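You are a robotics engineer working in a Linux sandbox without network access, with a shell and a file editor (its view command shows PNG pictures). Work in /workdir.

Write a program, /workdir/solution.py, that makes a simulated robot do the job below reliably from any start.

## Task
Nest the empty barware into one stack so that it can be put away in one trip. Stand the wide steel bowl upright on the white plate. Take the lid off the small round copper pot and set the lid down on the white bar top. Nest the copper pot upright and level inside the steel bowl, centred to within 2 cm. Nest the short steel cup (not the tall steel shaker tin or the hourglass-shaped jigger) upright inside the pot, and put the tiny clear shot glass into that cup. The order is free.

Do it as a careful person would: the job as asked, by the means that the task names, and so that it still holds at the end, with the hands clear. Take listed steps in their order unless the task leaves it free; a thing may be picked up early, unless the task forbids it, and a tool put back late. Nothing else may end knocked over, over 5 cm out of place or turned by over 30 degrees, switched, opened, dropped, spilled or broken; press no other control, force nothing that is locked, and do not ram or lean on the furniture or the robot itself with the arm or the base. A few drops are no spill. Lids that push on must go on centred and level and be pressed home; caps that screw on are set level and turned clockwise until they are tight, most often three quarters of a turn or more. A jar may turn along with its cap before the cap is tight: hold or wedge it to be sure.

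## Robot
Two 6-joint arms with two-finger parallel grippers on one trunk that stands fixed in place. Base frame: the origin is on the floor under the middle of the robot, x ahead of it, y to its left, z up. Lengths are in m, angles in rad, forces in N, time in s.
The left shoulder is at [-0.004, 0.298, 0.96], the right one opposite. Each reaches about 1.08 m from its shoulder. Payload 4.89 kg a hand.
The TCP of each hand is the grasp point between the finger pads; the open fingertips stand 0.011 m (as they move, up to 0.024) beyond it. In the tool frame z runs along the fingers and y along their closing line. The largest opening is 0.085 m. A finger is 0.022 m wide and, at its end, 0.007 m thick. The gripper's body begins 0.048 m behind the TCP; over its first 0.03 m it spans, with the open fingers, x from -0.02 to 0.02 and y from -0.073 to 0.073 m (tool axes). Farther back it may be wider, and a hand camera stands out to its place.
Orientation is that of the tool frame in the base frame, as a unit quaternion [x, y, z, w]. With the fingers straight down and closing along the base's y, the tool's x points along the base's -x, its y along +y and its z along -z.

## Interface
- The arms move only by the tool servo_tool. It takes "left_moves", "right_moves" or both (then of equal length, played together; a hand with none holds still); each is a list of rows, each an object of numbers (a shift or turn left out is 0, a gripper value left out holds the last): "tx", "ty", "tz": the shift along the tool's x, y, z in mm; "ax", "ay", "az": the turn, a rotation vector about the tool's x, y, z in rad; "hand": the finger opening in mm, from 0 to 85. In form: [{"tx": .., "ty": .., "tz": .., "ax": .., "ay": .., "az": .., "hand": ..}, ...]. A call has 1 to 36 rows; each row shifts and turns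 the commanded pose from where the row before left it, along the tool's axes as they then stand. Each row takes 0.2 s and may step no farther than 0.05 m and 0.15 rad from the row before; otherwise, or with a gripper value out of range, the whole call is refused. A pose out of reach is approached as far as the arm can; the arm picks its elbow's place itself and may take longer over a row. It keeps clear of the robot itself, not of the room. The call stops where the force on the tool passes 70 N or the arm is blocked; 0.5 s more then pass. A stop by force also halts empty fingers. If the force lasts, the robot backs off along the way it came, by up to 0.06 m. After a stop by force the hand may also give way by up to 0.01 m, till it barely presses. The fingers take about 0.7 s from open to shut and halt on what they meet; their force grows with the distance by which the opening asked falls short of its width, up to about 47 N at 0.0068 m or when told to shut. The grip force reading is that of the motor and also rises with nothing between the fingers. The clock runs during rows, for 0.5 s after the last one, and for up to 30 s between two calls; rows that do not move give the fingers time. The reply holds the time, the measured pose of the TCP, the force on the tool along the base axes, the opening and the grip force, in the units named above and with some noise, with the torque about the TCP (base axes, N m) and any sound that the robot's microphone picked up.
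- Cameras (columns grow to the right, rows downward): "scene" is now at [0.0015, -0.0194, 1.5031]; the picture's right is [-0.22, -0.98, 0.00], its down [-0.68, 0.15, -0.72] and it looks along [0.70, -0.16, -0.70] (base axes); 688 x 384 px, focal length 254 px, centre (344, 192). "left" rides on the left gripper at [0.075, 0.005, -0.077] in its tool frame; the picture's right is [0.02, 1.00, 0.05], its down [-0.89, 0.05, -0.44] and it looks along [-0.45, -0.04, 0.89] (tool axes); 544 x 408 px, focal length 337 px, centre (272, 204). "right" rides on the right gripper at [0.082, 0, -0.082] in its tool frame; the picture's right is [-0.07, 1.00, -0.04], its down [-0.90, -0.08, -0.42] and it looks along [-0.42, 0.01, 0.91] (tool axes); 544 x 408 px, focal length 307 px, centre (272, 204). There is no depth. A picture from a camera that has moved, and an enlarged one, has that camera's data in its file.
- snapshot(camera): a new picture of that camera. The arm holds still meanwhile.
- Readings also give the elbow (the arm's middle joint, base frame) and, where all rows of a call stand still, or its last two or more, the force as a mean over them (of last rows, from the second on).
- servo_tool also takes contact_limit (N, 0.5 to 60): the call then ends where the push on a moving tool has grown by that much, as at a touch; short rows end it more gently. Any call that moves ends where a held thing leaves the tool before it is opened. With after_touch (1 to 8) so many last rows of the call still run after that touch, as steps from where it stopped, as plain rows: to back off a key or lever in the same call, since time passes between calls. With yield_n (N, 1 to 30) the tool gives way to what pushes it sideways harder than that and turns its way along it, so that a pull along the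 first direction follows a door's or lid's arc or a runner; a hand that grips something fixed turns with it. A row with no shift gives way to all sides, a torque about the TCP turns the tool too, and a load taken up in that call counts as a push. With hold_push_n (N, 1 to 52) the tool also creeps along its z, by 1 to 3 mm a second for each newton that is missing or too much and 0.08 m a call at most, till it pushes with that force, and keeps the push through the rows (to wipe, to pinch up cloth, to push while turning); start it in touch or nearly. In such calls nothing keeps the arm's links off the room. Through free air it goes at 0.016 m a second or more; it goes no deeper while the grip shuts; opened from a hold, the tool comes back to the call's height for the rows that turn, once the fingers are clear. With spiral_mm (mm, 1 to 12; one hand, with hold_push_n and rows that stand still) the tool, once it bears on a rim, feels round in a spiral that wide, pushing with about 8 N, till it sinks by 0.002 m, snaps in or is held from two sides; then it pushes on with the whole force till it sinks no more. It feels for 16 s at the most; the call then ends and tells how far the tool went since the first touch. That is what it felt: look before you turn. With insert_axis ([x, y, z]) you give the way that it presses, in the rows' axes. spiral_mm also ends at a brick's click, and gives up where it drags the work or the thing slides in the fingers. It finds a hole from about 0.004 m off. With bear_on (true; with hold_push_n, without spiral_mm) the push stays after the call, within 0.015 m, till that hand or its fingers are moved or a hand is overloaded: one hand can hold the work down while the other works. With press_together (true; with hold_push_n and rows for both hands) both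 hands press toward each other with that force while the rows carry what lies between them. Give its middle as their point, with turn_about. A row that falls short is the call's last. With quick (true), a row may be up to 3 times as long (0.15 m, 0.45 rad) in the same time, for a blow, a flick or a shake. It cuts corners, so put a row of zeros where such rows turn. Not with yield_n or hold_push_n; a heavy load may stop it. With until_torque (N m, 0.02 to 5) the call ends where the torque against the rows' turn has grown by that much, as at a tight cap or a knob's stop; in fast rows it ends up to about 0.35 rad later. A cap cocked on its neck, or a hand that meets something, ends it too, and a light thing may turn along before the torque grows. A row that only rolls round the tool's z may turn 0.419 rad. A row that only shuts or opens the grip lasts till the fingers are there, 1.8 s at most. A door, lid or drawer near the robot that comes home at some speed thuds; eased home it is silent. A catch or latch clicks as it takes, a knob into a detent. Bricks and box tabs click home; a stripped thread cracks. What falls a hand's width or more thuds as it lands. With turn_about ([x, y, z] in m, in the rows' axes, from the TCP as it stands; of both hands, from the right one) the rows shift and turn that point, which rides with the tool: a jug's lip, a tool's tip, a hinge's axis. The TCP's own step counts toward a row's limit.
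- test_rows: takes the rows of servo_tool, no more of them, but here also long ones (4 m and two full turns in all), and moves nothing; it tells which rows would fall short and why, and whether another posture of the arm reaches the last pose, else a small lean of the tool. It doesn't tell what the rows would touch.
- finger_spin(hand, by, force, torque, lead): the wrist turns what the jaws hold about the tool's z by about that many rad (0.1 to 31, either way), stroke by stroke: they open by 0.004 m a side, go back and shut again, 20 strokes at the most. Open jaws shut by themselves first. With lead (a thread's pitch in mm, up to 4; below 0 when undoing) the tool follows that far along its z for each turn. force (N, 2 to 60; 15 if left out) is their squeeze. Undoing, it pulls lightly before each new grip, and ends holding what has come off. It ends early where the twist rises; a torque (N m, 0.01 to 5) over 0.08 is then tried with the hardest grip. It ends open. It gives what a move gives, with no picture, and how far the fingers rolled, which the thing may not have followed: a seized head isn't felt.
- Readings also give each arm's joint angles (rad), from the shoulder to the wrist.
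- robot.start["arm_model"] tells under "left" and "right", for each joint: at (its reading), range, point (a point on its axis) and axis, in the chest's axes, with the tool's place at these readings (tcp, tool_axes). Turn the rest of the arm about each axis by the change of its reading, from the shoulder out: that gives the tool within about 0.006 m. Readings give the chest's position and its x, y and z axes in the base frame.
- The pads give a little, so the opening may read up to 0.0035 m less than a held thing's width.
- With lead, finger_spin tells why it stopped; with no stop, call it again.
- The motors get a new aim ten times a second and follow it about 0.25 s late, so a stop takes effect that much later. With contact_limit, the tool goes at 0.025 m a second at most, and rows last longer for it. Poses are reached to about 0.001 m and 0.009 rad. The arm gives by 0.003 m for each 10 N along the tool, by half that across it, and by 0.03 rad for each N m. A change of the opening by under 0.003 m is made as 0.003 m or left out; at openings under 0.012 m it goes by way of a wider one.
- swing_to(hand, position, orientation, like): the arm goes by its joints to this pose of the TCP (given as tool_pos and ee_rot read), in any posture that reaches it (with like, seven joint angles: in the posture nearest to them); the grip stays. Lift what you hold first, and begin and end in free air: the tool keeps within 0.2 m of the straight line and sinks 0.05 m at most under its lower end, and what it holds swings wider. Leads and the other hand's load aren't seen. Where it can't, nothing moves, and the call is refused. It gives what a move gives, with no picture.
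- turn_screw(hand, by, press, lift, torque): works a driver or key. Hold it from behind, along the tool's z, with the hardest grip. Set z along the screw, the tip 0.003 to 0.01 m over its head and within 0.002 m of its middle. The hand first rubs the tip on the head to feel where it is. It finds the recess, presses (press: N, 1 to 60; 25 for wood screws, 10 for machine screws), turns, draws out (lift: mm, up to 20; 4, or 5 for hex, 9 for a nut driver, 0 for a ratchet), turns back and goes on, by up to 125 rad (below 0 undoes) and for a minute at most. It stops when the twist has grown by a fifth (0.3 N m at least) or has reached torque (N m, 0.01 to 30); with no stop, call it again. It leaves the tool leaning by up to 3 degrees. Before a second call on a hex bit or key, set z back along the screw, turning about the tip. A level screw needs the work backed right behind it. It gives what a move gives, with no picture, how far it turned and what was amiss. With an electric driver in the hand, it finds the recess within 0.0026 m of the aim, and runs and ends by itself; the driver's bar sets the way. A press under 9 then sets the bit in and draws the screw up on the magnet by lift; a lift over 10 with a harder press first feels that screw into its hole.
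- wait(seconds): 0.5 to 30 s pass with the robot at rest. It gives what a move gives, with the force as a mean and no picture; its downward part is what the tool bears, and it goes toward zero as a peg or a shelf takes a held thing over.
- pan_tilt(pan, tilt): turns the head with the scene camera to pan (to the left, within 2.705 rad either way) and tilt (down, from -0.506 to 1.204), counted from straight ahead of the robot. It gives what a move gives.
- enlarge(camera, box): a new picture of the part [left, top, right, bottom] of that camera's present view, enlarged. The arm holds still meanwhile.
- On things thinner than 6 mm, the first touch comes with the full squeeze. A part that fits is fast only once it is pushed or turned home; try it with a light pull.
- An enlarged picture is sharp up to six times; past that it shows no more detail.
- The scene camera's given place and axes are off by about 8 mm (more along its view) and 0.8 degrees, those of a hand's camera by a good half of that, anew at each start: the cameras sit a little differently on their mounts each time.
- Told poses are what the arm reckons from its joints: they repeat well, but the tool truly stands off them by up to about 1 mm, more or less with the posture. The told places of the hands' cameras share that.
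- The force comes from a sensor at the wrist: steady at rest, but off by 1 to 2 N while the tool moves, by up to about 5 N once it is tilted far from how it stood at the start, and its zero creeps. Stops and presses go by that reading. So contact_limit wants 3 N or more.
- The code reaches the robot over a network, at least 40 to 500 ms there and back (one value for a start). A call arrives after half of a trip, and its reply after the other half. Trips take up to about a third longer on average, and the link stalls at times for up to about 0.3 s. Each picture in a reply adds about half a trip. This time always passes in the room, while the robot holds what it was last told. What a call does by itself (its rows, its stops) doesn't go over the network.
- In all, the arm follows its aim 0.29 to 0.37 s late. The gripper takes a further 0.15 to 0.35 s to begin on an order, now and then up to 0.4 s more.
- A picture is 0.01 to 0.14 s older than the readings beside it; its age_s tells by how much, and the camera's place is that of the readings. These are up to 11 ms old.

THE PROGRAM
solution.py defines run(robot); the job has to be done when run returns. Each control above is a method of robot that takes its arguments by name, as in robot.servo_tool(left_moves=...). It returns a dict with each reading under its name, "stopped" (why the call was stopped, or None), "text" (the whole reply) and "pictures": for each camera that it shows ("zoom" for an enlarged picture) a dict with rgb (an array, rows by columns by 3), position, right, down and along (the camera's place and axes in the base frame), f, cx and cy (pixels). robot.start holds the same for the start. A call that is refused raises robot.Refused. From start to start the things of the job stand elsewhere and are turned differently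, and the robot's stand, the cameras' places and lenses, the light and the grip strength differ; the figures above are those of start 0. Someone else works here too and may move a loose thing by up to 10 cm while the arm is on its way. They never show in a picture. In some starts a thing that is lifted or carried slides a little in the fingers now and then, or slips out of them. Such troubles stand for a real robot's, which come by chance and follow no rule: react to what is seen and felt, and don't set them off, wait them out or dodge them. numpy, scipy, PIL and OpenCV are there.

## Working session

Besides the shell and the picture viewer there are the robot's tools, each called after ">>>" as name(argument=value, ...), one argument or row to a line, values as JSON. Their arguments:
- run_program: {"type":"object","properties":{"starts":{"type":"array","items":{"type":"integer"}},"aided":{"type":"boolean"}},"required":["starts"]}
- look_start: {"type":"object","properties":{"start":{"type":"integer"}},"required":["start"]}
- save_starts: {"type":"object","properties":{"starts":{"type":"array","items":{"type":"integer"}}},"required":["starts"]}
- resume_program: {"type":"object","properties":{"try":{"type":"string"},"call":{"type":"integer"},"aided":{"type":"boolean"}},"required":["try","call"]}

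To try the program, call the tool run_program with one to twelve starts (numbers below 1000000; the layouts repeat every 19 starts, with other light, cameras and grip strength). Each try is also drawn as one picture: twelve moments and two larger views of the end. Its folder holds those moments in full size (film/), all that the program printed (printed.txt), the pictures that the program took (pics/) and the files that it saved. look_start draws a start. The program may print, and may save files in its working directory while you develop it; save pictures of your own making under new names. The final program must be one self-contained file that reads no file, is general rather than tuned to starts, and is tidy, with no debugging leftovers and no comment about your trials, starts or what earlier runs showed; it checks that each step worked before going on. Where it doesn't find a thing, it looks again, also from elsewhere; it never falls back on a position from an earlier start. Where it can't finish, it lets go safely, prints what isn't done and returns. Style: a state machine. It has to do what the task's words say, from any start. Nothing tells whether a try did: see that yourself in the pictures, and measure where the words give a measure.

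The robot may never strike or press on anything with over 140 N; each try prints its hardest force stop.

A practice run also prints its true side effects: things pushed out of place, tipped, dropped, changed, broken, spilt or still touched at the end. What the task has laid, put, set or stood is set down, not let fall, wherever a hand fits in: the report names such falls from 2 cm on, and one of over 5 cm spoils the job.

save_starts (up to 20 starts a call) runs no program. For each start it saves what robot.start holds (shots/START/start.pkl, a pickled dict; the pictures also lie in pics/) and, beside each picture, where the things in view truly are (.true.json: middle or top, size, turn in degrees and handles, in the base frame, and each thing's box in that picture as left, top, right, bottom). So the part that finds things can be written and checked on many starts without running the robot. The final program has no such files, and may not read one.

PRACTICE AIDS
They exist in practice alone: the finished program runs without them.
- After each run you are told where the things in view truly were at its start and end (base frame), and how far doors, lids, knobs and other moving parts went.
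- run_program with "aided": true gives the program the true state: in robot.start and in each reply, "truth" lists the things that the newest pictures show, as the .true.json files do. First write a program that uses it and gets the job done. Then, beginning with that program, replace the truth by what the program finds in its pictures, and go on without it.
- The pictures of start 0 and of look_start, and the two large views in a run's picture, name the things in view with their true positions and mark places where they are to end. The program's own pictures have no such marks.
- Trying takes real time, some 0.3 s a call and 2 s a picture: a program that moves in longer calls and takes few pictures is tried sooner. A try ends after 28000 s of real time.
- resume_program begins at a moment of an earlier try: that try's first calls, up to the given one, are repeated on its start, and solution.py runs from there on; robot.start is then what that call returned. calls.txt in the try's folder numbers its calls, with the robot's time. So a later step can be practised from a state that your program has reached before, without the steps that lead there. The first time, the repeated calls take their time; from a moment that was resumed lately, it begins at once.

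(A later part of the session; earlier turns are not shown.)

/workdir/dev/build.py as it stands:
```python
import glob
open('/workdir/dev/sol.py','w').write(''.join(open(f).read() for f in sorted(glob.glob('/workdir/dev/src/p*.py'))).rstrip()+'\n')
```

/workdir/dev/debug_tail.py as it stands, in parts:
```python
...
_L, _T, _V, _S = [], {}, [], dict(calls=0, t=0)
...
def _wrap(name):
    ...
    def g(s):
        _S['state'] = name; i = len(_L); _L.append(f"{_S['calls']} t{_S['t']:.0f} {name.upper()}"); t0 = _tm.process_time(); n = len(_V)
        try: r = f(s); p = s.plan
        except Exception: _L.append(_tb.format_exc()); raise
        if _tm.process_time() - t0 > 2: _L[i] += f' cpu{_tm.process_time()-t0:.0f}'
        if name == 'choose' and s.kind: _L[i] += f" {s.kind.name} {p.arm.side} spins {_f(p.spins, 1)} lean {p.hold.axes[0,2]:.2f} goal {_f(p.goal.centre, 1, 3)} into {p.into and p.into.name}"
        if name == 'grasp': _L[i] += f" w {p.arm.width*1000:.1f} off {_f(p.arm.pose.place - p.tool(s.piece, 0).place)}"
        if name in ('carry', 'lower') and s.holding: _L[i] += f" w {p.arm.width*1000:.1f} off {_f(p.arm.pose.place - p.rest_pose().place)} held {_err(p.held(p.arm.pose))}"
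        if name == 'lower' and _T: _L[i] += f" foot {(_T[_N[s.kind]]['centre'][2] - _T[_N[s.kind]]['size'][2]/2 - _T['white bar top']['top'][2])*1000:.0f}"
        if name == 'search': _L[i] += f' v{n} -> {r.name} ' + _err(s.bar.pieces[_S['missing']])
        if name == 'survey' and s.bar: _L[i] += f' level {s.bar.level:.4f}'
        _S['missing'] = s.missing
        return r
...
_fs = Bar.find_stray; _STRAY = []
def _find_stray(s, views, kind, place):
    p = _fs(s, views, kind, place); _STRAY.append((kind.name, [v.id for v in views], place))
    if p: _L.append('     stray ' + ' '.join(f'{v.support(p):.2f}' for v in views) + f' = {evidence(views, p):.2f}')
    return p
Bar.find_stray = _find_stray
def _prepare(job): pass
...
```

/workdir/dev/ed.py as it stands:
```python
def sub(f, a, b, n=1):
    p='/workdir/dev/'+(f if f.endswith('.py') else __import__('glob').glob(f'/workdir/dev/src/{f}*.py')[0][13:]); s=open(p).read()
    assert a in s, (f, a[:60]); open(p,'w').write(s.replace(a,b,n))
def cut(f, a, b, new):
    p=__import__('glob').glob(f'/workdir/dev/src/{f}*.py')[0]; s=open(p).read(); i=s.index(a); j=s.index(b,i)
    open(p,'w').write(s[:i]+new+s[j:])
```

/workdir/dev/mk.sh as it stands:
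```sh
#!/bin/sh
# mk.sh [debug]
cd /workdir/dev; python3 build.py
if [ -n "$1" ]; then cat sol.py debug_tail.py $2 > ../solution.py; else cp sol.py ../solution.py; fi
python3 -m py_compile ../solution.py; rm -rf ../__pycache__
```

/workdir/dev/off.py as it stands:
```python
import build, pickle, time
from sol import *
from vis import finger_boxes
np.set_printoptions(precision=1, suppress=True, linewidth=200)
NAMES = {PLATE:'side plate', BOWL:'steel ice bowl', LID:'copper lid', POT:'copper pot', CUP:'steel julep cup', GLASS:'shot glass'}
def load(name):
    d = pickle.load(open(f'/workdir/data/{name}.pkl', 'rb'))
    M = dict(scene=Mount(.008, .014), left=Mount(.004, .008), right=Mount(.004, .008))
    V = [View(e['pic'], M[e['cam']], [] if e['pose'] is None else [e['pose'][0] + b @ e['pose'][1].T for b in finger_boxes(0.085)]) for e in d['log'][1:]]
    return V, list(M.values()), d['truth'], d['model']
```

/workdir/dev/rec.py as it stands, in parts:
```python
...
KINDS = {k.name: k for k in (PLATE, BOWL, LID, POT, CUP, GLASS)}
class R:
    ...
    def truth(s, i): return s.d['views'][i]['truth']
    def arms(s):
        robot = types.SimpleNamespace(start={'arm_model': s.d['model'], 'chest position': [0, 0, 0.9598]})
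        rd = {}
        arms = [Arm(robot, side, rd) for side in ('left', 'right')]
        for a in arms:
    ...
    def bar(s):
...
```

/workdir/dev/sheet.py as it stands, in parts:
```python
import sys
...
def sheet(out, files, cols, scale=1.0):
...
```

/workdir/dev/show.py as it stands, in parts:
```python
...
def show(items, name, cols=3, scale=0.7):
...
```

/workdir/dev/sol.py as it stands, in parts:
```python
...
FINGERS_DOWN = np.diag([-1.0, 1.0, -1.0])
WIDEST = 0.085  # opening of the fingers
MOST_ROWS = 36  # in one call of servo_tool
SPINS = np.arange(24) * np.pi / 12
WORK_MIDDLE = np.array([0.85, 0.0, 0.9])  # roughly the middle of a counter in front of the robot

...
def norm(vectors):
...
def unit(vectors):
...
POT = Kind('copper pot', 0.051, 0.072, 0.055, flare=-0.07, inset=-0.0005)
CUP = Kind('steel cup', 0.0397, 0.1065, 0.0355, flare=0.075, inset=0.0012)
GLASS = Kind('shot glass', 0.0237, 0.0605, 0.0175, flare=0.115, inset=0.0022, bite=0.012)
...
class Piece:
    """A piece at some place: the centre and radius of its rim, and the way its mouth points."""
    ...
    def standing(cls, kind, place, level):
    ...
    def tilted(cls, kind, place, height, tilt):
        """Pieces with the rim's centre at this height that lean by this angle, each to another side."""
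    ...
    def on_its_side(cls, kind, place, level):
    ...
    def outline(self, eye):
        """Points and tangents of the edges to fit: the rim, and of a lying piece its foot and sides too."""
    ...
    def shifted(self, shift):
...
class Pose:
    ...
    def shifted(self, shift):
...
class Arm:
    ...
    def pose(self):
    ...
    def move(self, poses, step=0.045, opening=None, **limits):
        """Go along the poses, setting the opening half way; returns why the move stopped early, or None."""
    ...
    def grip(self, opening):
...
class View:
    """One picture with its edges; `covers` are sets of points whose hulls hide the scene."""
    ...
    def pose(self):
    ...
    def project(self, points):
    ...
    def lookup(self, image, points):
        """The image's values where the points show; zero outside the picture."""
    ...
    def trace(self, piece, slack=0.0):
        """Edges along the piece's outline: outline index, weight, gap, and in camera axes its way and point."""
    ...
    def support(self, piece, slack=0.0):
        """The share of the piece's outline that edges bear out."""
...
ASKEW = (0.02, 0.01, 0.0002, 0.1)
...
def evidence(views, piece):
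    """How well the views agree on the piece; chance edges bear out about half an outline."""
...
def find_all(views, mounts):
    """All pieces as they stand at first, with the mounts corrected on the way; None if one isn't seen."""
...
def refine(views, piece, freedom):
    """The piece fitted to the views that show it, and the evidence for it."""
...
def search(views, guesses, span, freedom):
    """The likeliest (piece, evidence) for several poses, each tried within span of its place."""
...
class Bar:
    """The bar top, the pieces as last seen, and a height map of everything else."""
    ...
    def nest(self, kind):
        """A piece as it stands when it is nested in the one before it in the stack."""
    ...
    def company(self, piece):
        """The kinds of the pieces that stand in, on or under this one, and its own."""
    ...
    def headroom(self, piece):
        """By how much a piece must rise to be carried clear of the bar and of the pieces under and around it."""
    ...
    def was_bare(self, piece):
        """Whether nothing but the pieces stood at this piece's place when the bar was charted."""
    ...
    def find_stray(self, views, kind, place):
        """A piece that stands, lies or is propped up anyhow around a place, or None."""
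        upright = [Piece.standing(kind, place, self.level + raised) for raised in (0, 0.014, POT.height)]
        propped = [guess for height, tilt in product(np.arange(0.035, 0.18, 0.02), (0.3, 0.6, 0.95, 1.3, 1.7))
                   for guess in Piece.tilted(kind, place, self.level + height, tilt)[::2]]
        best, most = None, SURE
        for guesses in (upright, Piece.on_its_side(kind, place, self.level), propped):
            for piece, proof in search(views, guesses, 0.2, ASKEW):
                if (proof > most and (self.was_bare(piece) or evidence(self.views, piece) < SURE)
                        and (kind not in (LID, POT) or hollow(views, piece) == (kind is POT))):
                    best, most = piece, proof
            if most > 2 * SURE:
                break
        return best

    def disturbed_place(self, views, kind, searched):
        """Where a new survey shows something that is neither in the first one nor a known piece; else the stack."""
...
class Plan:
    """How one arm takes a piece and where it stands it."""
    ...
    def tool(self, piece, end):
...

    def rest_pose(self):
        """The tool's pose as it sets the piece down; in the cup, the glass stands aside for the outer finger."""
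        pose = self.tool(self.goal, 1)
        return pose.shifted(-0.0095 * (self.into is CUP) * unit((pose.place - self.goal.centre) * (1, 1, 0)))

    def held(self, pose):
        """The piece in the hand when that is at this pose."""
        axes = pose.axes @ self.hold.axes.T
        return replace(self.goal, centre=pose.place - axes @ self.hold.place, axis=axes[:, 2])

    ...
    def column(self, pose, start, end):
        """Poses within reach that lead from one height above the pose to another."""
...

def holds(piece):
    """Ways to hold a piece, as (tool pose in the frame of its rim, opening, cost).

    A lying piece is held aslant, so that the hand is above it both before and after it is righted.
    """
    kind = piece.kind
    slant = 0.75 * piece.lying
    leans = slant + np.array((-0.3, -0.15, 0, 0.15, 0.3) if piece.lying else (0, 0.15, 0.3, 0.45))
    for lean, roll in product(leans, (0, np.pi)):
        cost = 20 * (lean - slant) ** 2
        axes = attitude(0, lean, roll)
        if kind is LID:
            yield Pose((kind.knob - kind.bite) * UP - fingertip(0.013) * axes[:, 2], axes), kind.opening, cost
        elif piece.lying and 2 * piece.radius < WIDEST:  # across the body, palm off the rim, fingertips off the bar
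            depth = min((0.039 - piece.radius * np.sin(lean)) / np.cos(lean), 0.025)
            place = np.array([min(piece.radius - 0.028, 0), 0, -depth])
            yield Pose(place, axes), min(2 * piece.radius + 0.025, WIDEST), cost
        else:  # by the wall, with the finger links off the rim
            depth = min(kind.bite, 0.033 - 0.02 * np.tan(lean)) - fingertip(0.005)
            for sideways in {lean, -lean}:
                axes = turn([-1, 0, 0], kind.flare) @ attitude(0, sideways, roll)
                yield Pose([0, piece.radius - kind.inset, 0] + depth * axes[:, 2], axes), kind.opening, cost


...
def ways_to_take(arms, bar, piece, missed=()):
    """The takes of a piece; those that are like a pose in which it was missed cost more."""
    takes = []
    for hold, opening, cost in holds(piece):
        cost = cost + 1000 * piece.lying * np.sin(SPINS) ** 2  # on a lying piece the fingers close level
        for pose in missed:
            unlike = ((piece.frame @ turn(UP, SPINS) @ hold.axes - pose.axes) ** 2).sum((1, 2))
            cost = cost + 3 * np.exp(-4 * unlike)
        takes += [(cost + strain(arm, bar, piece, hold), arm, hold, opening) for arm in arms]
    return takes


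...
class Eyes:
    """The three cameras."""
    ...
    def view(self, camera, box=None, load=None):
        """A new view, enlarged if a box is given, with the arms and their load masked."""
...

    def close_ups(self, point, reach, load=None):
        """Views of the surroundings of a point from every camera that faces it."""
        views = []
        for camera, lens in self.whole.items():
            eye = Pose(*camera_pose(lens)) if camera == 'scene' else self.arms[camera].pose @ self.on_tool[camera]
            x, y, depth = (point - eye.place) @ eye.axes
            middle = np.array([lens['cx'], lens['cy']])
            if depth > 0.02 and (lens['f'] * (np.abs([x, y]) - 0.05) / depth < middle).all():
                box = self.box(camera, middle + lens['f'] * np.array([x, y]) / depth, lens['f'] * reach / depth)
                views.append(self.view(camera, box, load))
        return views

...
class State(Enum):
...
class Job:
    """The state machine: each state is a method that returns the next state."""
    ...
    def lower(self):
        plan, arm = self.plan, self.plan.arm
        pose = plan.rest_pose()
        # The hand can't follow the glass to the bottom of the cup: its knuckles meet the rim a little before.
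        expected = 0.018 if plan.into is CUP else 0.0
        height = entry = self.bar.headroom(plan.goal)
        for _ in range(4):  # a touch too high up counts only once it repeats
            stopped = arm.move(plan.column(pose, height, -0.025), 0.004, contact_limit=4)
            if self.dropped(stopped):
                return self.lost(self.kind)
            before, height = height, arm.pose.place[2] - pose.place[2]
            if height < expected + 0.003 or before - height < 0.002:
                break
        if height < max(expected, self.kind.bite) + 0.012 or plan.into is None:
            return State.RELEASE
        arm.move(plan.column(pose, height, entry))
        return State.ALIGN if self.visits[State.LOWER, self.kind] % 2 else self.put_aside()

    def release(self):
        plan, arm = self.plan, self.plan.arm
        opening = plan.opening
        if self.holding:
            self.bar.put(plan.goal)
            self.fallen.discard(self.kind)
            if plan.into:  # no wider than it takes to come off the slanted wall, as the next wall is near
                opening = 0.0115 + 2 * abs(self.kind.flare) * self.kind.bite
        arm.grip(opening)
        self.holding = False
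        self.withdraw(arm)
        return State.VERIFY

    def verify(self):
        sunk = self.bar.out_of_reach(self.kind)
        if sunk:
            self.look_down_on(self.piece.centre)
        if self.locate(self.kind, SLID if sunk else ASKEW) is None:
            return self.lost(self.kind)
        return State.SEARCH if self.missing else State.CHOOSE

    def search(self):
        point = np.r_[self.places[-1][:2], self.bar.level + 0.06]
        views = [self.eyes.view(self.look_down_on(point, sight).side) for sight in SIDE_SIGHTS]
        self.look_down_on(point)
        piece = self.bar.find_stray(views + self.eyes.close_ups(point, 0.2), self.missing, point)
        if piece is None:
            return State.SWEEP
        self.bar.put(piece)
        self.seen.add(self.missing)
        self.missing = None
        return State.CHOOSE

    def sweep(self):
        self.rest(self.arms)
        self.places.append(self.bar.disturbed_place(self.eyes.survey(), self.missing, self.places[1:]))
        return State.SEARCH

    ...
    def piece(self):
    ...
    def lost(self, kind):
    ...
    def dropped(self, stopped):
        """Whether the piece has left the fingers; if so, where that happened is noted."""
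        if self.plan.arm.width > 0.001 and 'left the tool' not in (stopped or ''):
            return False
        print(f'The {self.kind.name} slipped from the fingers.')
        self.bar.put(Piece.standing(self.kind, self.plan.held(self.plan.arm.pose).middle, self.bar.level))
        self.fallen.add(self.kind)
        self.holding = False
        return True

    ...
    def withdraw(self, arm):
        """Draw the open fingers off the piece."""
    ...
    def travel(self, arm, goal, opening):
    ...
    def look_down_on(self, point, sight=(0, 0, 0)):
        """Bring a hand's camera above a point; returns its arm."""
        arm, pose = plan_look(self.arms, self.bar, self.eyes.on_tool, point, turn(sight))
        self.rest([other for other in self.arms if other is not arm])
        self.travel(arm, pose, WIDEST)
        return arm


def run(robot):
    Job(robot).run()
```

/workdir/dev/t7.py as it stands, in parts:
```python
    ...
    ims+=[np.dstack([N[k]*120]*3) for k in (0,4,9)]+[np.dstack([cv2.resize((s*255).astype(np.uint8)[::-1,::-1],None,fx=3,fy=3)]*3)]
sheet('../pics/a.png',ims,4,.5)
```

```bash
cd /workdir/dev; ./mk.sh debug; python3 - <<'E'
from show import *
r=R('022_start310'); bar=r.bar()
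for name,ids,place in r.d['strays']:
    V=[r.view(i) for i in ids]
    print(ids,place*1000)
    for v in V:
        res=search([v],Piece.on_its_side(GLASS,np.array([.77,.28]),bar.level),0.08,ASKEW)
        p,e=max(res,key=lambda x:x[1],default=(None,0))
        if p: print('   ',v.cam,p.middle*1000,round(np.degrees(np.arctan2(p.axis[1],p.axis[0]))),round(e,2))
    res=search(V,Piece.on_its_side(GLASS,place,bar.level),0.2,ASKEW)
    p,e=max(res,key=lambda x:x[1]); print('  all',p.middle*1000,round(np.degrees(np.arctan2(p.axis[1],p.axis[0]))),round(e,2),[round(v.support(p),2) for v in V],bar.was_bare(p))
show([('022_start310',[75,96,117,138,159,77,98,119])],[],3,0.8)
E
```

```text
[73, 74, 75, 76, 77] [789.8 194.2 968.4]
    left [765.9 311.4 927.1] 122 0.06
    left [768.4 312.6 918.4] 121 0.24
    scene [781.6 316.4 916.1] 122 0.24
    right [771.  202.2 930.1] 0 0
    left [766.5 309.3 930.1] 121 0.12
  all [766.5 310.3 927.6] 122 0.6 [np.float64(0.55), np.float64(0.69), np.float64(0.74), 0.0, np.float64(0.61)] True
[94, 95, 96, 97, 98] [780.  340.  968.4]
    left [767.2 312.6 921.2] 121 0.14
    left [765.4 311.  929.8] 121 0.26
    scene [781.8 316.6 916. ] 122 0.21
    right [823.6 174.4 942.4] 164 0
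    left [765.  311.  915.4] 122 0.08
  all [765.9 310.7 928.1] 122 0.59 [np.float64(0.62), np.float64(0.75), np.float64(0.69), 0.0, np.float64(0.53)] True
[115, 116, 117, 118, 119] [770.  260.  968.4]
    left [765.5 310.3 926.5] 120 0.11
    left [768.8 310.7 918.4] 121 0.13
    scene [795.5 322.3 907. ] 122 0.18
    right [842.7 202.  928.9] 108 0
    left [765.7 309.9 928.1] 122 0.06
  all [765.7 309.7 928.5] 121 0.52 [np.float64(0.6), np.float64(0.66), np.float64(0.69), 0.0, np.float64(0.56)] True
[136, 137, 138, 139, 140] [737.1  79.8 968.4]
    right [764.9 309.4 929.6] 121 0.04
    right [729.5 261.9 930.1] 0 0
    scene [794.9 322.4 908.1] 123 0.16
    right [766.  311.1 926.9] 123 0.17
    left [769.4 308.9 924.8] 122 0.36
  all [924.4  29.7 942.7] 85 0 [np.float64(0.13), np.float64(0.13), np.float64(0.11), np.float64(0.19), np.float64(0.44)] False
[157, 158, 159, 160, 161] [737.1  79.8 968.4]
    right [766.  311.8 927.5] 119 0.07
    right [742.5 305.9 930.1] 0 0
    scene [786.  318.4 913.6] 122 0.2
    right [766.1 310.6 928. ] 124 0.16
    left [771.4 308.8 922.1] 123 0.36
  all [783.4 106.5 944.8] -133 0 [np.float64(0.09), np.float64(0.02), np.float64(0.4), np.float64(0.03), np.float64(0.08)] True
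```

View /workdir/pics/a.png

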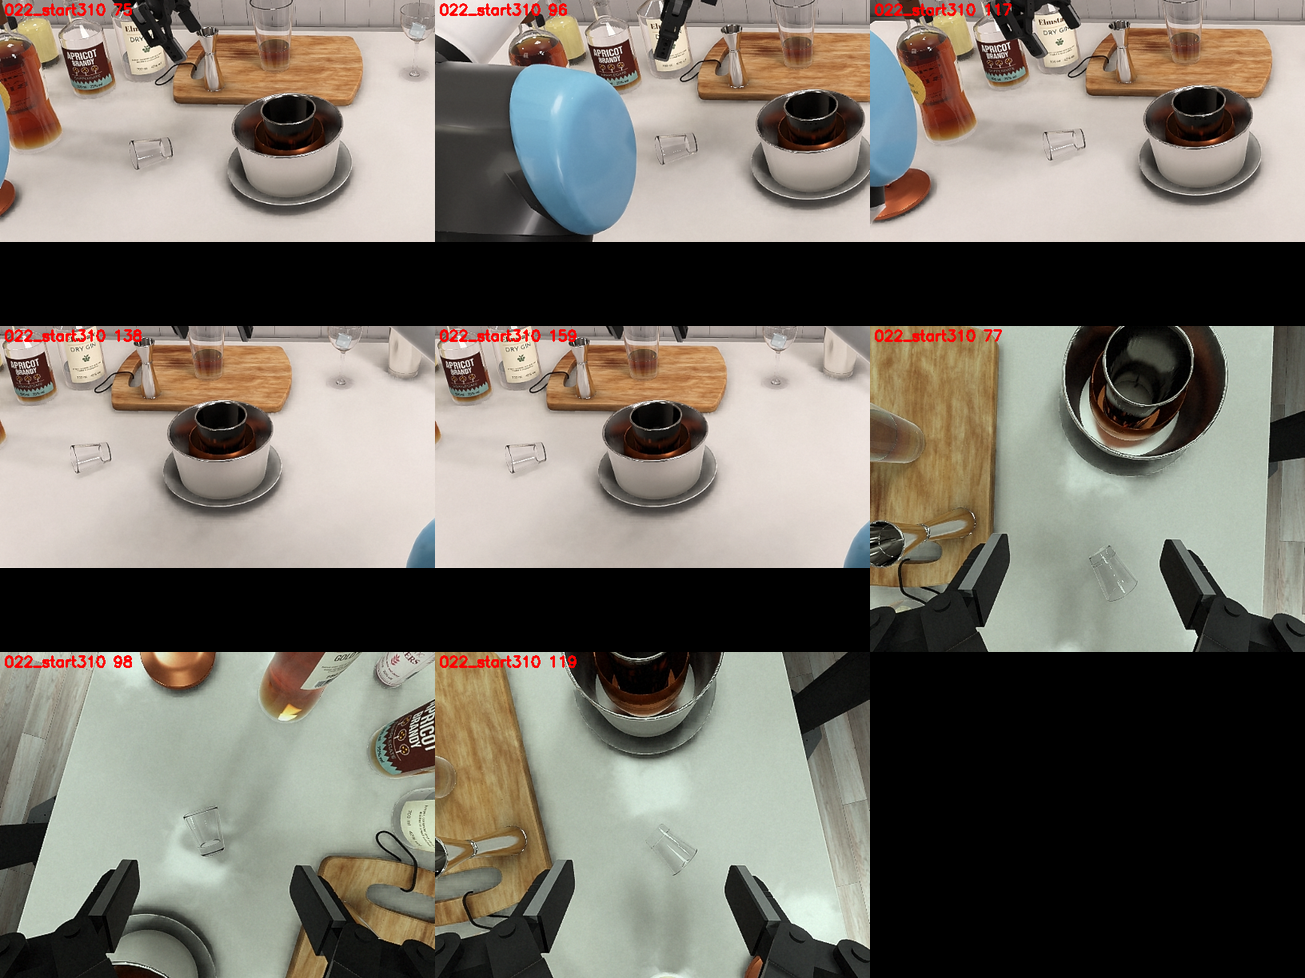

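```bash
cd /workdir/dev; cat > ov.py <<'E'
from rec import *
from sheet import sheet
def overlay(r, items, out='../pics/a.png', cols=3):
    ims=[]
    for i,p in items:
        v=r.view(i); im=cv2.imdecode(r.d['views'][i]['pic']['rgb'],1)
        pts,_=p.outline(v.pose()[0]); px=v.project(pts)[0]
        idx,w,*_=v.trace(p); best=np.zeros(len(pts)); np.maximum.at(best,idx,w)
        c=px.mean(0); h=np.abs(px-c).max()*1.4; k=200/h
        M=np.array([[k,0,200-k*c[0]],[0,k,200-k*c[1]]]); big=cv2.warpAffine(im,M,(400,400),flags=cv2.INTER_CUBIC)
        e=v.middle+v.f*v.rays[:,:2]/v.rays[:,2:]
        for q in (e-c)*k+200:
            if 0<q.min() and q.max()<400: cv2.circle(big,tuple(q.astype(int).tolist()),1,(0,0,255),-1)
        for q,b in zip((px-c)*k+200,best): cv2.circle(big,tuple(q.astype(int).tolist()),2,(int(255*(1-min(b/.55,1))),int(200*min(b/.55,1)),0),-1)
        cv2.putText(big,f'{i} {v.support(p):.2f}',(5,18),0,.6,(255,0,0),2); ims.append(big)
    sheet(out,ims,cols,1.0)
E
python3 - <<'E'
from ov import *
r=R('022_start310'); bar=r.bar()
V=[r.view(i) for i in (73,74,75,77,94,95,98,140)]
p,e=max(search(V,Piece.on_its_side(GLASS,np.array([.77,.3]),bar.level),0.05,ASKEW),key=lambda x:x[1])
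overlay(r,[(i,p) for i in (73,74,75,77,98,140)])
E
```

```text
(no output)
```

View /workdir/pics/a.png

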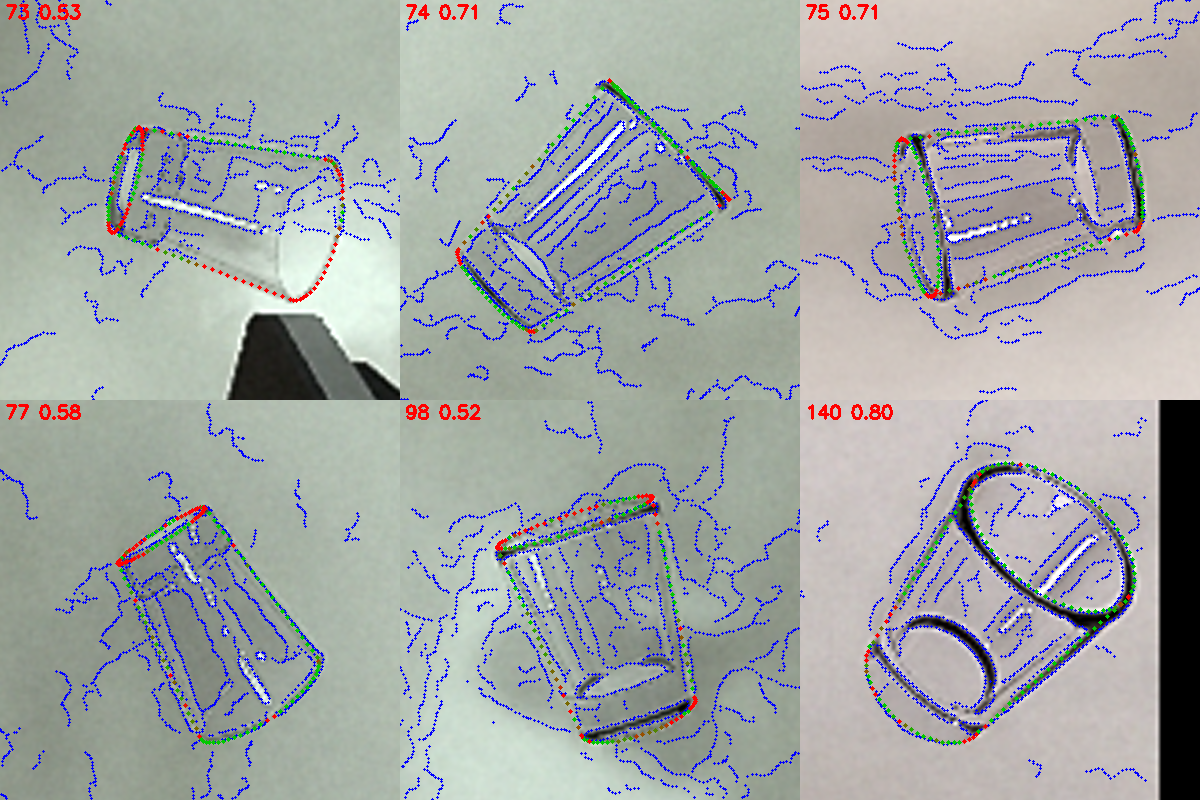

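```bash
cd /workdir/dev && cat > t13.py <<'E'
# evidence of the true and the best false candidate in recorded searches
import sys,glob
from rec import *
from multiprocessing import Pool
MAN={'022_start310':(0.766,0.309,0.93),'022_start308':(0.822,-0.021,1.011)}
def one(d):
    run=d.split('/')[-1]; r=R(run); out=[]
    if not r.d['strays']: return out
    bar=r.bar()
    for name,ids,place in [s for s in r.d['strays'] if len(s[1])>=4 and s[0] in ('shot glass','steel cup')][:2]:
        kind=KINDS[name]; V=[r.view(i) for i in ids]
        t=r.truth(ids[-1]).get(NAMES[kind]) or dict(centre=MAN[run],tilt=-1)
        upright = [Piece.standing(kind, place, bar.level + raised) for raised in (0, 0.014, POT.height)]
        propped = [guess for height, tilt in product(np.arange(0.035, 0.18, 0.04), (0.3, 0.6, 0.95, 1.3, 1.7)) for guess in Piece.tilted(kind, place, bar.level + height, tilt)[::2]]
        res=[x for g in (upright,Piece.on_its_side(kind,place,bar.level),propped) for x in search(V,g,0.2,ASKEW)]
        good=max([e for p,e in res if norm(p.middle-t['centre'])<0.01],default=-1)
        bad=max([e for p,e in res if norm(p.middle-t['centre'])>0.04 and (bar.was_bare(p) or evidence(bar.views,p)<SURE)],default=-1)
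        out.append(f"{run[:3]}/{run[9:]} {name[-5:]} t{t['tilt']} {good:.2f}/{bad:.2f}")
    return out
if __name__=='__main__':
    ds=[d for r in sys.argv[1:] for d in sorted(glob.glob(f'/workdir/runs/{r}_*'))]
    print('; '.join(x for o in Pool(2).map(one,ds,1) for x in o))
E
time python3 t13.py 018 019 020 021 022
python3 - <<'E'
from ed import sub
sub('p1','"""Points and tangents of the edges to fit: the rim, and of a lying piece its foot and sides too."""','"""Points of the edges to fit and the steps along them: the rim, and of a lying piece its foot and sides."""')
sub('p1',"around = np.roll(spokes, -15, 0)\n","around = np.roll(spokes, -15, 0) * 2 * np.pi / len(spokes)\n")
sub('p1',"            return rim, around\n","            return rim, self.radius * around\n")
sub('p1',"""        parts = [(points[seen], around[seen])
                 for points, seen in ((rim, facing | mouth_seen), (foot, facing | ~mouth_seen))]
""","""        parts = [(points[seen], radius * around[seen]) for points, radius, seen in
                 ((rim, self.radius, facing | mouth_seen), (foot, self.kind.foot, facing | ~mouth_seen))]
""")
sub('p1',"np.tile(unit(top - bottom), (24, 1))","np.tile((top - bottom) / 24, (24, 1))")
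sub('p3','''        """The share of the piece's outline that edges bear out."""
        seen = self.lookup(self.clear, piece.outline(self.pose()[0])[0]) > 0
''','''        """The share of the piece's outline, by its length in the picture, that edges bear out."""
        eye = self.pose()[0]
        points, steps = piece.outline(eye)
        seen, length = self.lookup(self.clear, points) > 0, norm(np.cross(steps, unit(points - eye)))
''')
sub('p3',"return np.minimum(best / 0.55, 1)[seen].sum() / max(seen.sum(), 0.55 * len(seen))","return (length * np.minimum(best / 0.55, 1))[seen].sum() / max(length[seen].sum(), 0.55 * length.sum())")
E
```

```text
018/12 l cup t0 2.45/0.64; 018/12 glass t83 1.08/0.50; 018/13 l cup t19 2.25/0.70; 018/13 glass t0 1.19/0.40; 018/15 glass t0 1.20/0.44; 018/16 l cup t0 2.45/0.40; 018/17 l cup t0 1.98/0.52; 018/17 glass t24 1.25/0.45; 018/18 glass t83 0.90/0.49; 018/3 glass t16 1.89/0.59; 018/3 glass t0 1.24/0.36; 019/24 glass t0 1.73/0.46; 020/38 l cup t0 1.95/0.46; 021/39 l cup t0 1.96/0.50; 022/308 glass t-1 0.65/0.46; 022/308 glass t-1 0.50/0.50; 022/310 glass t-1 0.60/0.45; 022/310 glass t-1 0.59/0.50
real	4m16.406s
user	8m21.156s
sys	0m3.164s
```

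```bash
cd /workdir/dev && time python3 t13.py 018 019 020 021 022
```

```text
018/12 l cup t0 2.44/0.66; 018/12 glass t83 1.40/0.50; 018/13 l cup t19 2.21/0.71; 018/13 glass t0 1.18/0.40; 018/15 glass t0 1.20/0.44; 018/16 l cup t0 2.44/0.41; 018/17 l cup t0 1.98/0.52; 018/17 glass t24 1.24/0.45; 018/18 glass t83 1.26/0.57; 018/3 glass t16 1.88/0.60; 018/3 glass t0 1.24/0.36; 019/24 glass t0 1.74/0.46; 020/38 l cup t0 1.94/0.44; 021/39 l cup t0 1.96/0.50; 022/308 glass t-1 0.81/0.46; 022/308 glass t-1 0.71/0.60; 022/310 glass t-1 0.93/0.48; 022/310 glass t-1 0.81/0.56
real	4m26.658s
user	8m40.539s
sys	0m2.747s
```

```bash
cd /workdir/dev && ls x*.py; python3 - <<'E'
from ed import sub, cut
cut('p6','    def release(self):','    def verify(self):','''    def release(self):
        plan, arm = self.plan, self.plan.arm
        if self.holding and plan.into:  # the next wall is near, so the outer finger only just leaves the slanted wall
            pose, narrow = arm.pose, 0.0115 + 2 * abs(self.kind.flare) * self.kind.bite
            arm.grip(narrow)
            for opening in np.linspace(narrow, LET_GO, 3)[1:]:
                arm.move([pose.shifted((opening - narrow) / 2 * plan.toward_axis())], opening=opening)
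        else:
            arm.grip(max(plan.opening, LET_GO * self.holding))
        self.withdraw(arm)
        if self.holding:
            arm.grip(0)  # a light piece may have clung to the open fingers
            self.holding = arm.width > EMPTY
            self.bar.put(plan.goal)
            self.fallen.discard(self.kind)
        return State.LOWER if self.holding else State.VERIFY

''')
sub('p6',"if self.plan.arm.width > 0.001 and","if self.plan.arm.width > EMPTY and")
sub('p1',"WIDEST = 0.085  # opening of the fingers\n","WIDEST = 0.085  # opening of the fingers\nLET_GO = 0.028  # opening that frees a pinched wall however it has twisted\nEMPTY = 0.001   # most that shut fingers read with nothing between them\n")
sub('p6',"""        height = entry = self.bar.headroom(plan.goal)
""","""        height = arm.pose.place[2] - pose.place[2]
""")
sub('p6',"arm.move(plan.column(pose, height, entry))","arm.move(plan.column(pose, height, self.bar.headroom(plan.goal)))")
cut('p5','    def rest_pose(self):','    def held(self, pose):','''    def toward_axis(self):
        """The level direction from the fingers to the middle of the piece as it is set down."""
        return unit((self.goal.centre - self.tool(self.goal, 1).place) * (1, 1, 0))

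    def rest_pose(self):
        """The tool's pose as it sets the piece down; in the cup, the glass stands aside for the outer finger."""
        return self.tool(self.goal, 1).shifted(0.0095 * (self.into is CUP) * self.toward_axis())

''')
cut('p6','    def search(self):','    def sweep(self):','''    def search(self):
        point = np.r_[self.places[-1][:2], self.bar.level + 0.06]
        piece, proof = self.bar.find_stray(self.look_around(point, 0.2), self.missing, point)
        if ENOUGH < proof < 2 * SURE:  # a doubtful find has to show in new and closer views too
            piece, proof = refine(self.look_around(piece.middle, piece.radius + 0.06), piece, ASKEW)
        if proof < SURE:
            return State.SWEEP
        self.bar.put(piece)
        self.seen.add(self.missing)
        self.missing = None
        return State.CHOOSE

''')
sub('p6','''        self.travel(arm, pose, WIDEST)
        return arm
''','''        self.travel(arm, pose, WIDEST)
        return arm

    def look_around(self, point, reach):
        """Views of the surroundings of a point from two sides, from above and from the other cameras."""
        views = []
        for sight in SIDE_SIGHTS:
            arm = self.look_down_on(point, sight)
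            views += self.eyes.close_ups(point, reach, cameras=[arm.side])
        self.look_down_on(point)
        return views + self.eyes.close_ups(point, reach)
''')
sub('p6','''    def close_ups(self, point, reach, load=None):
        """Views of the surroundings of a point from every camera that faces it."""
        views = []
        for camera, lens in self.whole.items():
''','''    def close_ups(self, point, reach, load=None, cameras=('scene', 'right', 'left')):
        """Views of the surroundings of a point from those of the cameras that face it."""
        views = []
        for camera in cameras:
            lens = self.whole[camera]
''')
sub('p4','"""A piece that stands, lies or is propped up anyhow around a place, or None."""','"""The likeliest (piece, evidence) of a kind that stands, lies or is propped up anyhow around a place."""')
sub('p4',"best, most = None, SURE","best, most = None, 0")
sub('p4',"""                break
        return best
""","""                break
        return best, most
""")
sub('p5','''def holds(piece):
    """Ways to hold a piece, as (tool pose in the frame of its rim, opening, cost).

    A lying piece is held aslant, so that the hand is above it both before and after it is righted.
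''','''def holds(piece, margin):
    """Ways to hold a piece, as (tool pose in the frame of its rim, opening, cost).

    A lying piece is held aslant, so that the hand is above it both before and after it is righted;
    the fingers open wider than its body by the margin.
''')
sub('p5',"min(2 * piece.radius + 0.025, WIDEST)","min(2 * piece.radius + margin, WIDEST)")
sub('p5',"in holds(piece):","in holds(piece, 0.025 if len(bar.company(piece)) == 1 else 0.005):")
E
cat x_resume.py 2>/dev/null; cat x_slip.py
```

```text
x.py
x_knob.py
x_knob7.py
x_model.py
x_slip.py

_play = play
def _prepare(job):
    _S['rng'] = rng = np.random.default_rng(int(abs(sum(job.robot.start['left_tool_pos'])) * 1e4) + _SEED)
    _S['todo'] = [k for k in STEPS if rng.random() < _P[k]]
def play(rows, **limits):
    job = _S['job']
    if _S['state'] == 'carry' and job.kind in _S['todo']:
        _S['todo'].remove(job.kind); (arm, own), = rows.items(); k = int(_S['rng'].integers(1, len(own) - 1))
        own = [dict(r) for r in own[:k + 2]]; own[k]['hand'] = min(arm.width * 1000 + 12, 85)
        r = _play({arm: own})
        if r: return r
        _play({arm: [{}] * 3 + [{'hand': 0}]})
        _L.append(f'     ! stopped in row {k} (fake): the held thing left the tool w {arm.width:.4f}')
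        return 'the held thing left the tool' if arm.width < 0.001 else 'fake'
    return _play(rows, **limits)
```

```bash
cd /workdir/dev && python3 - <<'E'
from ed import sub
sub('debug_tail.py',"    p = _fs(s, views, kind, place);","    p, proof = _fs(s, views, kind, place);")
sub('debug_tail.py',"""{evidence(views, p):.2f}')
    return p
""","""{evidence(views, p):.2f}')
    return p, proof
""")
sub('debug_tail.py',"        if name == 'survey' and s.bar:","        if name == 'release' and s.holding: _L.append('     ! CLUNG')\n        if name == 'survey' and s.bar:")
E
cat > x_resume.py <<'E'

def _restore(job):
    d = _pk.load(open(f'/workdir/runs/{_RUN}/rec.pkl', 'rb'))
    views = [View({**v['pic'], 'rgb': cv2.imdecode(v['pic']['rgb'], 1)}, job.eyes.mounts[v['cam']], v['covers']) for v in d['views'][:16]]
    job.bar = Bar(find_all(views, list(job.eyes.mounts.values())), views)
    first = dict(job.bar.pieces)
    for k in first: job.bar.pieces[k] = Piece(k, *d['bar']['pieces'][k.name])
    job.seen = set(first); job.kind = _S['missing'] = _KIND
    return _then(job, first)
_ei = Eyes.__init__
def _einit(s, robot, arms):
    robot.start['pictures'] = {c: robot.snapshot(camera=c)['pictures'][c] for c in ('scene', 'right', 'left')}
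    _ei(s, robot, arms)
Eyes.__init__ = _einit
_run = run
def run(robot):
    robot.start.setdefault('arm_model', _pk.load(open(f'/workdir/runs/{_RUN}/rec.pkl', 'rb'))['model'])
    Job.survey = _restore
    _run(robot)
E
(cat x_resume.py; cat <<'E'
_RUN, _KIND = '022_start308', GLASS
def _then(job, first):
    job.fallen.add(GLASS); return job.lost(GLASS)
E
) > x.py; ./mk.sh debug x.py
```

```text
(no output)
```

>>> resume_program(
  try="022_start308",
  call=129,
  aided=true,
)

```text
start 308: the program ran to its end; ended at 886 s after 273 calls; force stops 0; side effects: shot glass was dropped, not set down; julep cup was dropped, not set down; picture: runs/025_start308/film.png
truly, at the start (base frame, m): steel ice bowl middle [1.013, -0.421, 0.952], turned -112.0 degrees; side plate middle [0.821, -0.032, 0.917], turned -86.0 degrees; copper lid middle [0.713, 0.319, 0.99], turned 150.0 degrees; white bar top top [0.967, -0.149, 0.907], turned -91.0 degrees; copper pot middle [0.713, 0.319, 0.943], turned 150.0 degrees; steel julep cup middle [0.651, -0.252, 0.961], turned 56.0 degrees; shot glass middle [0.889, 0.206, 0.937], turned -62.0 degrees
truly, at the end (base frame, m): steel ice bowl middle [0.821, -0.032, 0.959], turned -133.0 degrees; side plate middle [0.821, -0.032, 0.917], turned -86.0 degrees; copper lid middle [0.721, 0.16, 0.923], turned 134.0 degrees; white bar top top [0.967, -0.149, 0.907], turned -91.0 degrees; copper pot middle [0.835, -0.023, 0.954], turned 118.0 degrees; steel julep cup middle [0.835, -0.027, 0.976], turned 69.0 degrees; shot glass middle [0.833, -0.027, 1.012], turned -61.0 degrees
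Not done: put the shot glass into the cup
```

```bash
cd /workdir/dev && cut -c1-170 $(ls -d ../runs/* | tail -1)/log.txt | head -60
```

```text
3 t182 SEARCH cpu25 v16 -> CHOOSE err [-1.0 -0.1 2.2] tilt 69/70
     stray 0.77 0.71 0.37 0.44 0.76 = 0.74
19 t246 CHOOSE c20.4 shot glass right spins [0.0 1.6] lean 0.87 goal [0.930 -0.200 0.971] into None
19 t246 APPROACH
21 t256 AIM
     locate shot glass v26 2.2 s0.47 r0.83 l0.49 err [-1.1 1.5 3.2] tilt 68/70
24 t256 GRASP w 52.4 off [3.1 -3.9 24.3]
25 t260 RELEASE
     ! right hand out of reach, approached as far as the arm can: row 1 (row 1: joint 3 at its end (1 is at the shoulder); short by 0.008 m and 0.0 rad)
27 t262 VERIFY
     locate shot glass v29 None s0.37 r0.69 l0.36 err [-0.1 2.5 3.2] tilt 68/71
30 t262 SEARCH cpu25 v32 -> CHOOSE err [-0.6 0.9 3.3] tilt 69/71
     stray 0.78 0.72 0.44 0.73 0.44 = 0.74
47 t325 CHOOSE c23.2 shot glass right spins [0.0 1.6] lean 0.87 goal [0.930 -0.200 0.971] into None
47 t325 APPROACH
48 t329 AIM
     locate shot glass v42 0.7 s0.48 r0.85 l0.49 err [-0.1 1.3 3.4] tilt 69/71
51 t329 GRASP w 51.5 off [3.1 -2.2 24.3]
52 t334 RELEASE
     ! right hand out of reach, approached as far as the arm can: row 1 (row 1: joint 3 at its end (1 is at the shoulder); short by 0.015 m and 0.0 rad)
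54 t336 VERIFY
     locate shot glass v45 None s0.31 r0.59 l0.35 err [-0.1 1.3 3.4] tilt 69/71
57 t336 SEARCH cpu24 v48 -> CHOOSE err [-0.7 0.7 3.3] tilt 70/71
     stray 0.78 0.73 0.40 0.67 0.43 = 0.68
74 t398 CHOOSE c26.5 shot glass right spins [0.0 1.6] lean 0.87 goal [0.930 -0.200 0.971] into None
74 t398 APPROACH
75 t402 AIM
     locate shot glass v58 0.7 s0.48 r0.84 l0.51 err [-0.5 1.1 3.1] tilt 69/71
78 t402 GRASP w 51.2 off [2.9 -3.0 24.6]
79 t406 RELEASE
     ! right hand out of reach, approached as far as the arm can: row 1 (row 1: joint 3 at its end (1 is at the shoulder); short by 0.009 m and 0.0 rad)
81 t409 VERIFY
     locate shot glass v61 None s0.35 r0.68 l0.41 err [-0.5 1.1 3.1] tilt 69/71
84 t409 SEARCH cpu24 v64 -> CHOOSE err [-0.6 0.4 3.3] tilt 69/71
     stray 0.72 0.73 0.41 0.75 0.44 = 0.70
101 t471 CHOOSE c29.1 shot glass right spins [0.0 1.6] lean 0.87 goal [0.930 -0.200 0.971] into None
101 t471 APPROACH
102 t475 AIM
     locate shot glass v74 1.0 s0.51 r0.83 l0.52 err [-0.6 0.9 3.3] tilt 68/71
105 t475 GRASP w 51.2 off [3.2 -2.8 24.3]
106 t480 RELEASE
     ! right hand out of reach, approached as far as the arm can: row 1 (row 1: joint 3 at its end (1 is at the shoulder); short by 0.01 m and 0.0 rad)
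108 t482 VERIFY
     locate shot glass v77 None s0.37 r0.71 l0.34 err [-0.6 1.9 3.3] tilt 68/71
111 t482 SEARCH cpu25 v80 -> CHOOSE err [-0.7 0.4 3.4] tilt 69/71
     stray 0.79 0.73 0.43 0.67 0.49 = 0.69
128 t544 CHOOSE c30.8 shot glass right spins [0.0 1.6] lean 0.87 goal [0.930 -0.200 0.971] into None
128 t544 APPROACH
129 t549 AIM
     locate shot glass v90 0.9 s0.49 r0.83 l0.46 err [-0.4 0.9 3.3] tilt 69/71
132 t549 GRASP w 51.2 off [2.5 -3.0 24.3]
133 t553 RELEASE
     ! right hand out of reach, approached as far as the arm can: row 1 (row 1: joint 3 at its end (1 is at the shoulder); short by 0.006 m and 0.0 rad)
135 t555 VERIFY
     locate shot glass v93 None s0.35 r0.69 l0.37 err [-0.4 1.9 3.3] tilt 69/71
138 t555 SEARCH cpu25 v96 -> CHOOSE err [-1.1 1.0 3.2] tilt 70/71
     stray 0.79 0.71 0.46 0.74 0.42 = 0.74
155 t618 CHOOSE c33.0 shot glass right spins [0.0 1.6] lean 0.87 goal [0.870 -0.230 0.971] into None
155 t618 APPROACH
156 t622 AIM
```

```bash
cd /workdir/dev && grep -n "GRASP\|CHOOSE\|LOWER\|CARRY\|CLUNG\|heard" ../runs/025_start308/log.txt | tail -12 | cut -c1-150; python3 - <<'E'
from ed import sub, cut
sub('p5','''def holds(piece, margin):
    """Ways to hold a piece, as (tool pose in the frame of its rim, opening, cost).

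    A lying piece is held aslant, so that the hand is above it both before and after it is righted;
    the fingers open wider than its body by the margin.
''','''def holds(piece):
    """Ways to hold a piece, as (tool pose in the frame of its rim, opening, cost).

    A lying piece is held aslant, so that the hand is above it both before and after it is righted.
''')
sub('p5',"min(2 * piece.radius + margin, WIDEST)","min(2 * piece.radius + 0.025, WIDEST)")
sub('p5',"in holds(piece, 0.025 if len(bar.company(piece)) == 1 else 0.005):","in holds(piece):")
sub('p4',"""        return kind in (POT, GLASS) and CUP in self.company(piece) and piece.centre[2] < cup.centre[2] - 0.02
""","""        return (kind in (POT, GLASS) and CUP in self.company(piece)
                and (piece.lying or piece.centre[2] < cup.centre[2] - 0.02))
""")
E
(cat x_resume.py; cat <<'E'
_RUN, _KIND = '022_start308', GLASS
def _then(job, first):
    b = job.bar; b.pieces[GLASS] = first[GLASS]; b.pieces[CUP] = Piece.standing(CUP, np.array([.820,-.034]), b.level + .014)
    arm = job.arms[0]; best = None
    for hold, opening, cost in holds(first[GLASS]):
        for s in SPINS:
            p = Plan(arm, hold, opening, (0, s), b.nest(GLASS), CUP); e = ((p.rest_pose().axes - arm.pose.axes) ** 2).sum()
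            if best is None or e < best[0]: best = e, p
    job.plan, job.holding = best[1], True
    return State.RELEASE
E
) > x.py; cp x.py x_rel.py; ./mk.sh debug x.py
```

```text
51:132 t549 GRASP w 51.2 off [2.5 -3.0 24.3]
56:138 t555 SEARCH cpu25 v96 -> CHOOSE err [-1.1 1.0 3.2] tilt 70/71
58:155 t618 CHOOSE c33.0 shot glass right spins [0.0 1.6] lean 0.87 goal [0.870 -0.230 0.971] into None
62:159 t622 GRASP w 51.2 off [2.6 -3.3 24.1]
67:165 t628 SEARCH cpu26 v112 -> CHOOSE err [-0.9 0.3 2.8] tilt 70/70
69:182 t692 CHOOSE c34.0 shot glass right spins [0.0 1.6] lean 0.87 goal [0.870 -0.230 0.971] into None
73:186 t696 GRASP w 52.4 off [2.2 -3.2 24.7]
78:192 t703 SEARCH cpu26 v128 -> CHOOSE err [-0.4 0.2 2.7] tilt 69/71
80:209 t767 CHOOSE c34.6 shot glass right spins [0.0 1.6] lean 0.87 goal [0.780 -0.230 0.971] into None
84:213 t771 GRASP w 52.4 off [2.4 -2.8 24.6]
89:219 t777 CHOOSE c38.0 shot glass right spins [0.0 1.6] lean 0.87 goal [0.780 -0.230 0.971] into None
93:223 t781 GRASP w 48.7 off [2.7 -2.2 19.3]
```

>>> resume_program(
  try="022_start308",
  call=126,
  aided=true,
)

```text
start 308: the program ran to its end; ended at 198 s after 19 calls; force stops 0; side effects: none; picture: runs/026_start308/film.png
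truly, at the start (base frame, m): steel ice bowl middle [1.013, -0.421, 0.952], turned -112.0 degrees; side plate middle [0.821, -0.032, 0.917], turned -86.0 degrees; copper lid middle [0.713, 0.319, 0.99], turned 150.0 degrees; white bar top top [0.967, -0.149, 0.907], turned -91.0 degrees; copper pot middle [0.713, 0.319, 0.943], turned 150.0 degrees; steel julep cup middle [0.651, -0.252, 0.961], turned 56.0 degrees; shot glass middle [0.889, 0.206, 0.937], turned -62.0 degrees
truly, at the end (base frame, m): steel ice bowl middle [0.821, -0.035, 0.961], turned -130.0 degrees; side plate middle [0.821, -0.032, 0.917], turned -85.0 degrees; copper lid middle [0.721, 0.16, 0.923], turned 134.0 degrees; white bar top top [0.967, -0.149, 0.907], turned -91.0 degrees; copper pot middle [0.821, -0.035, 0.955], turned 120.0 degrees; steel julep cup middle [0.814, -0.034, 0.977], turned 23.0 degrees; shot glass middle [0.81, -0.025, 0.957], turned -91.0 degrees
The barware is nested.
```

```bash
cd /workdir/dev && cut -c1-170 $(ls -d ../runs/* | tail -1)/log.txt | head -14; echo "LET_GO = 0.0143" >> x.py; echo "_rl = Job.lower
def _lower(s):
    global LET_GO
    LET_GO = 0.028
    return _rl(s)
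Job.lower = _lower" >> x.py; ./mk.sh debug x.py
```

```text
3 t174 RELEASE
8 t187 VERIFY
     locate shot glass v16 14.0 s0.12 r0.41 l0.99 err [-0.6 0.1 1.7] tilt 0/2
12 t192 CHOOSE
12 t192 INSPECT
     locate white plate v19 1.3 s0.71 r0.71 l0.76 err [-1.2 0.9 2.4] tilt 0/0
     locate steel bowl v19 0.7 s0.99 r1.00 l0.97 err [-1.3 0.5 2.4] tilt 2/2
     locate copper pot v19 0.1 s0.65 r0.65 l0.70 err [-0.7 0.9 2.5] tilt 1/2
     locate steel cup v19 6.5 s0.96 r0.97 l0.99 err [0.2 1.8 0.8] tilt 0/2
     locate copper lid v22 0.8 s1.00 r0.00 l0.97 err [-1.5 0.6 -9.6] tilt 4/0
```

>>> resume_program(
  try="022_start308",
  call=126,
  aided=true,
)

```text
start 308: the program ran to its end; ended at 198 s after 19 calls; force stops 0; side effects: none; picture: runs/027_start308/film.png
truly, at the start (base frame, m): steel ice bowl middle [1.013, -0.421, 0.952], turned -112.0 degrees; side plate middle [0.821, -0.032, 0.917], turned -86.0 degrees; copper lid middle [0.713, 0.319, 0.99], turned 150.0 degrees; white bar top top [0.967, -0.149, 0.907], turned -91.0 degrees; copper pot middle [0.713, 0.319, 0.943], turned 150.0 degrees; steel julep cup middle [0.651, -0.252, 0.961], turned 56.0 degrees; shot glass middle [0.889, 0.206, 0.937], turned -62.0 degrees
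truly, at the end (base frame, m): steel ice bowl middle [0.821, -0.035, 0.961], turned -130.0 degrees; side plate middle [0.821, -0.032, 0.917], turned -85.0 degrees; copper lid middle [0.721, 0.16, 0.923], turned 134.0 degrees; white bar top top [0.967, -0.149, 0.907], turned -91.0 degrees; copper pot middle [0.821, -0.032, 0.955], turned 122.0 degrees; steel julep cup middle [0.823, -0.024, 0.977], turned 26.0 degrees; shot glass middle [0.82, -0.03, 0.957], turned -37.0 degrees
The barware is nested.
```

```bash
cd /workdir/dev && cut -c1-170 $(ls -d ../runs/* | tail -1)/log.txt | head -14
(cat x_resume.py; cat <<'E'
_RUN, _KIND = '022_start310', GLASS
def _then(job, first):
    job.fallen.add(GLASS); return job.lost(GLASS)
E
) > x.py; ./mk.sh debug x.py
```

```text
3 t174 RELEASE
8 t187 VERIFY
     locate shot glass v16 4.5 s0.14 r0.23 l1.00 err [-0.8 0.4 1.5] tilt 0/2
12 t191 CHOOSE
12 t191 INSPECT
     locate white plate v19 1.4 s0.68 r0.68 l0.75 err [-0.9 0.9 2.6] tilt 0/0
     locate steel bowl v19 0.4 s0.98 r1.00 l0.97 err [-1.2 0.5 2.4] tilt 2/2
     locate copper pot v19 3.7 s0.68 r0.67 l0.67 err [-0.5 1.5 2.6] tilt 1/2
     locate steel cup v19 5.5 s0.96 r0.97 l1.00 err [-1.0 0.4 0.8] tilt 0/2
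     locate copper lid v22 0.7 s1.00 r0.00 l0.97 err [-1.4 0.6 -9.6] tilt 4/0
```

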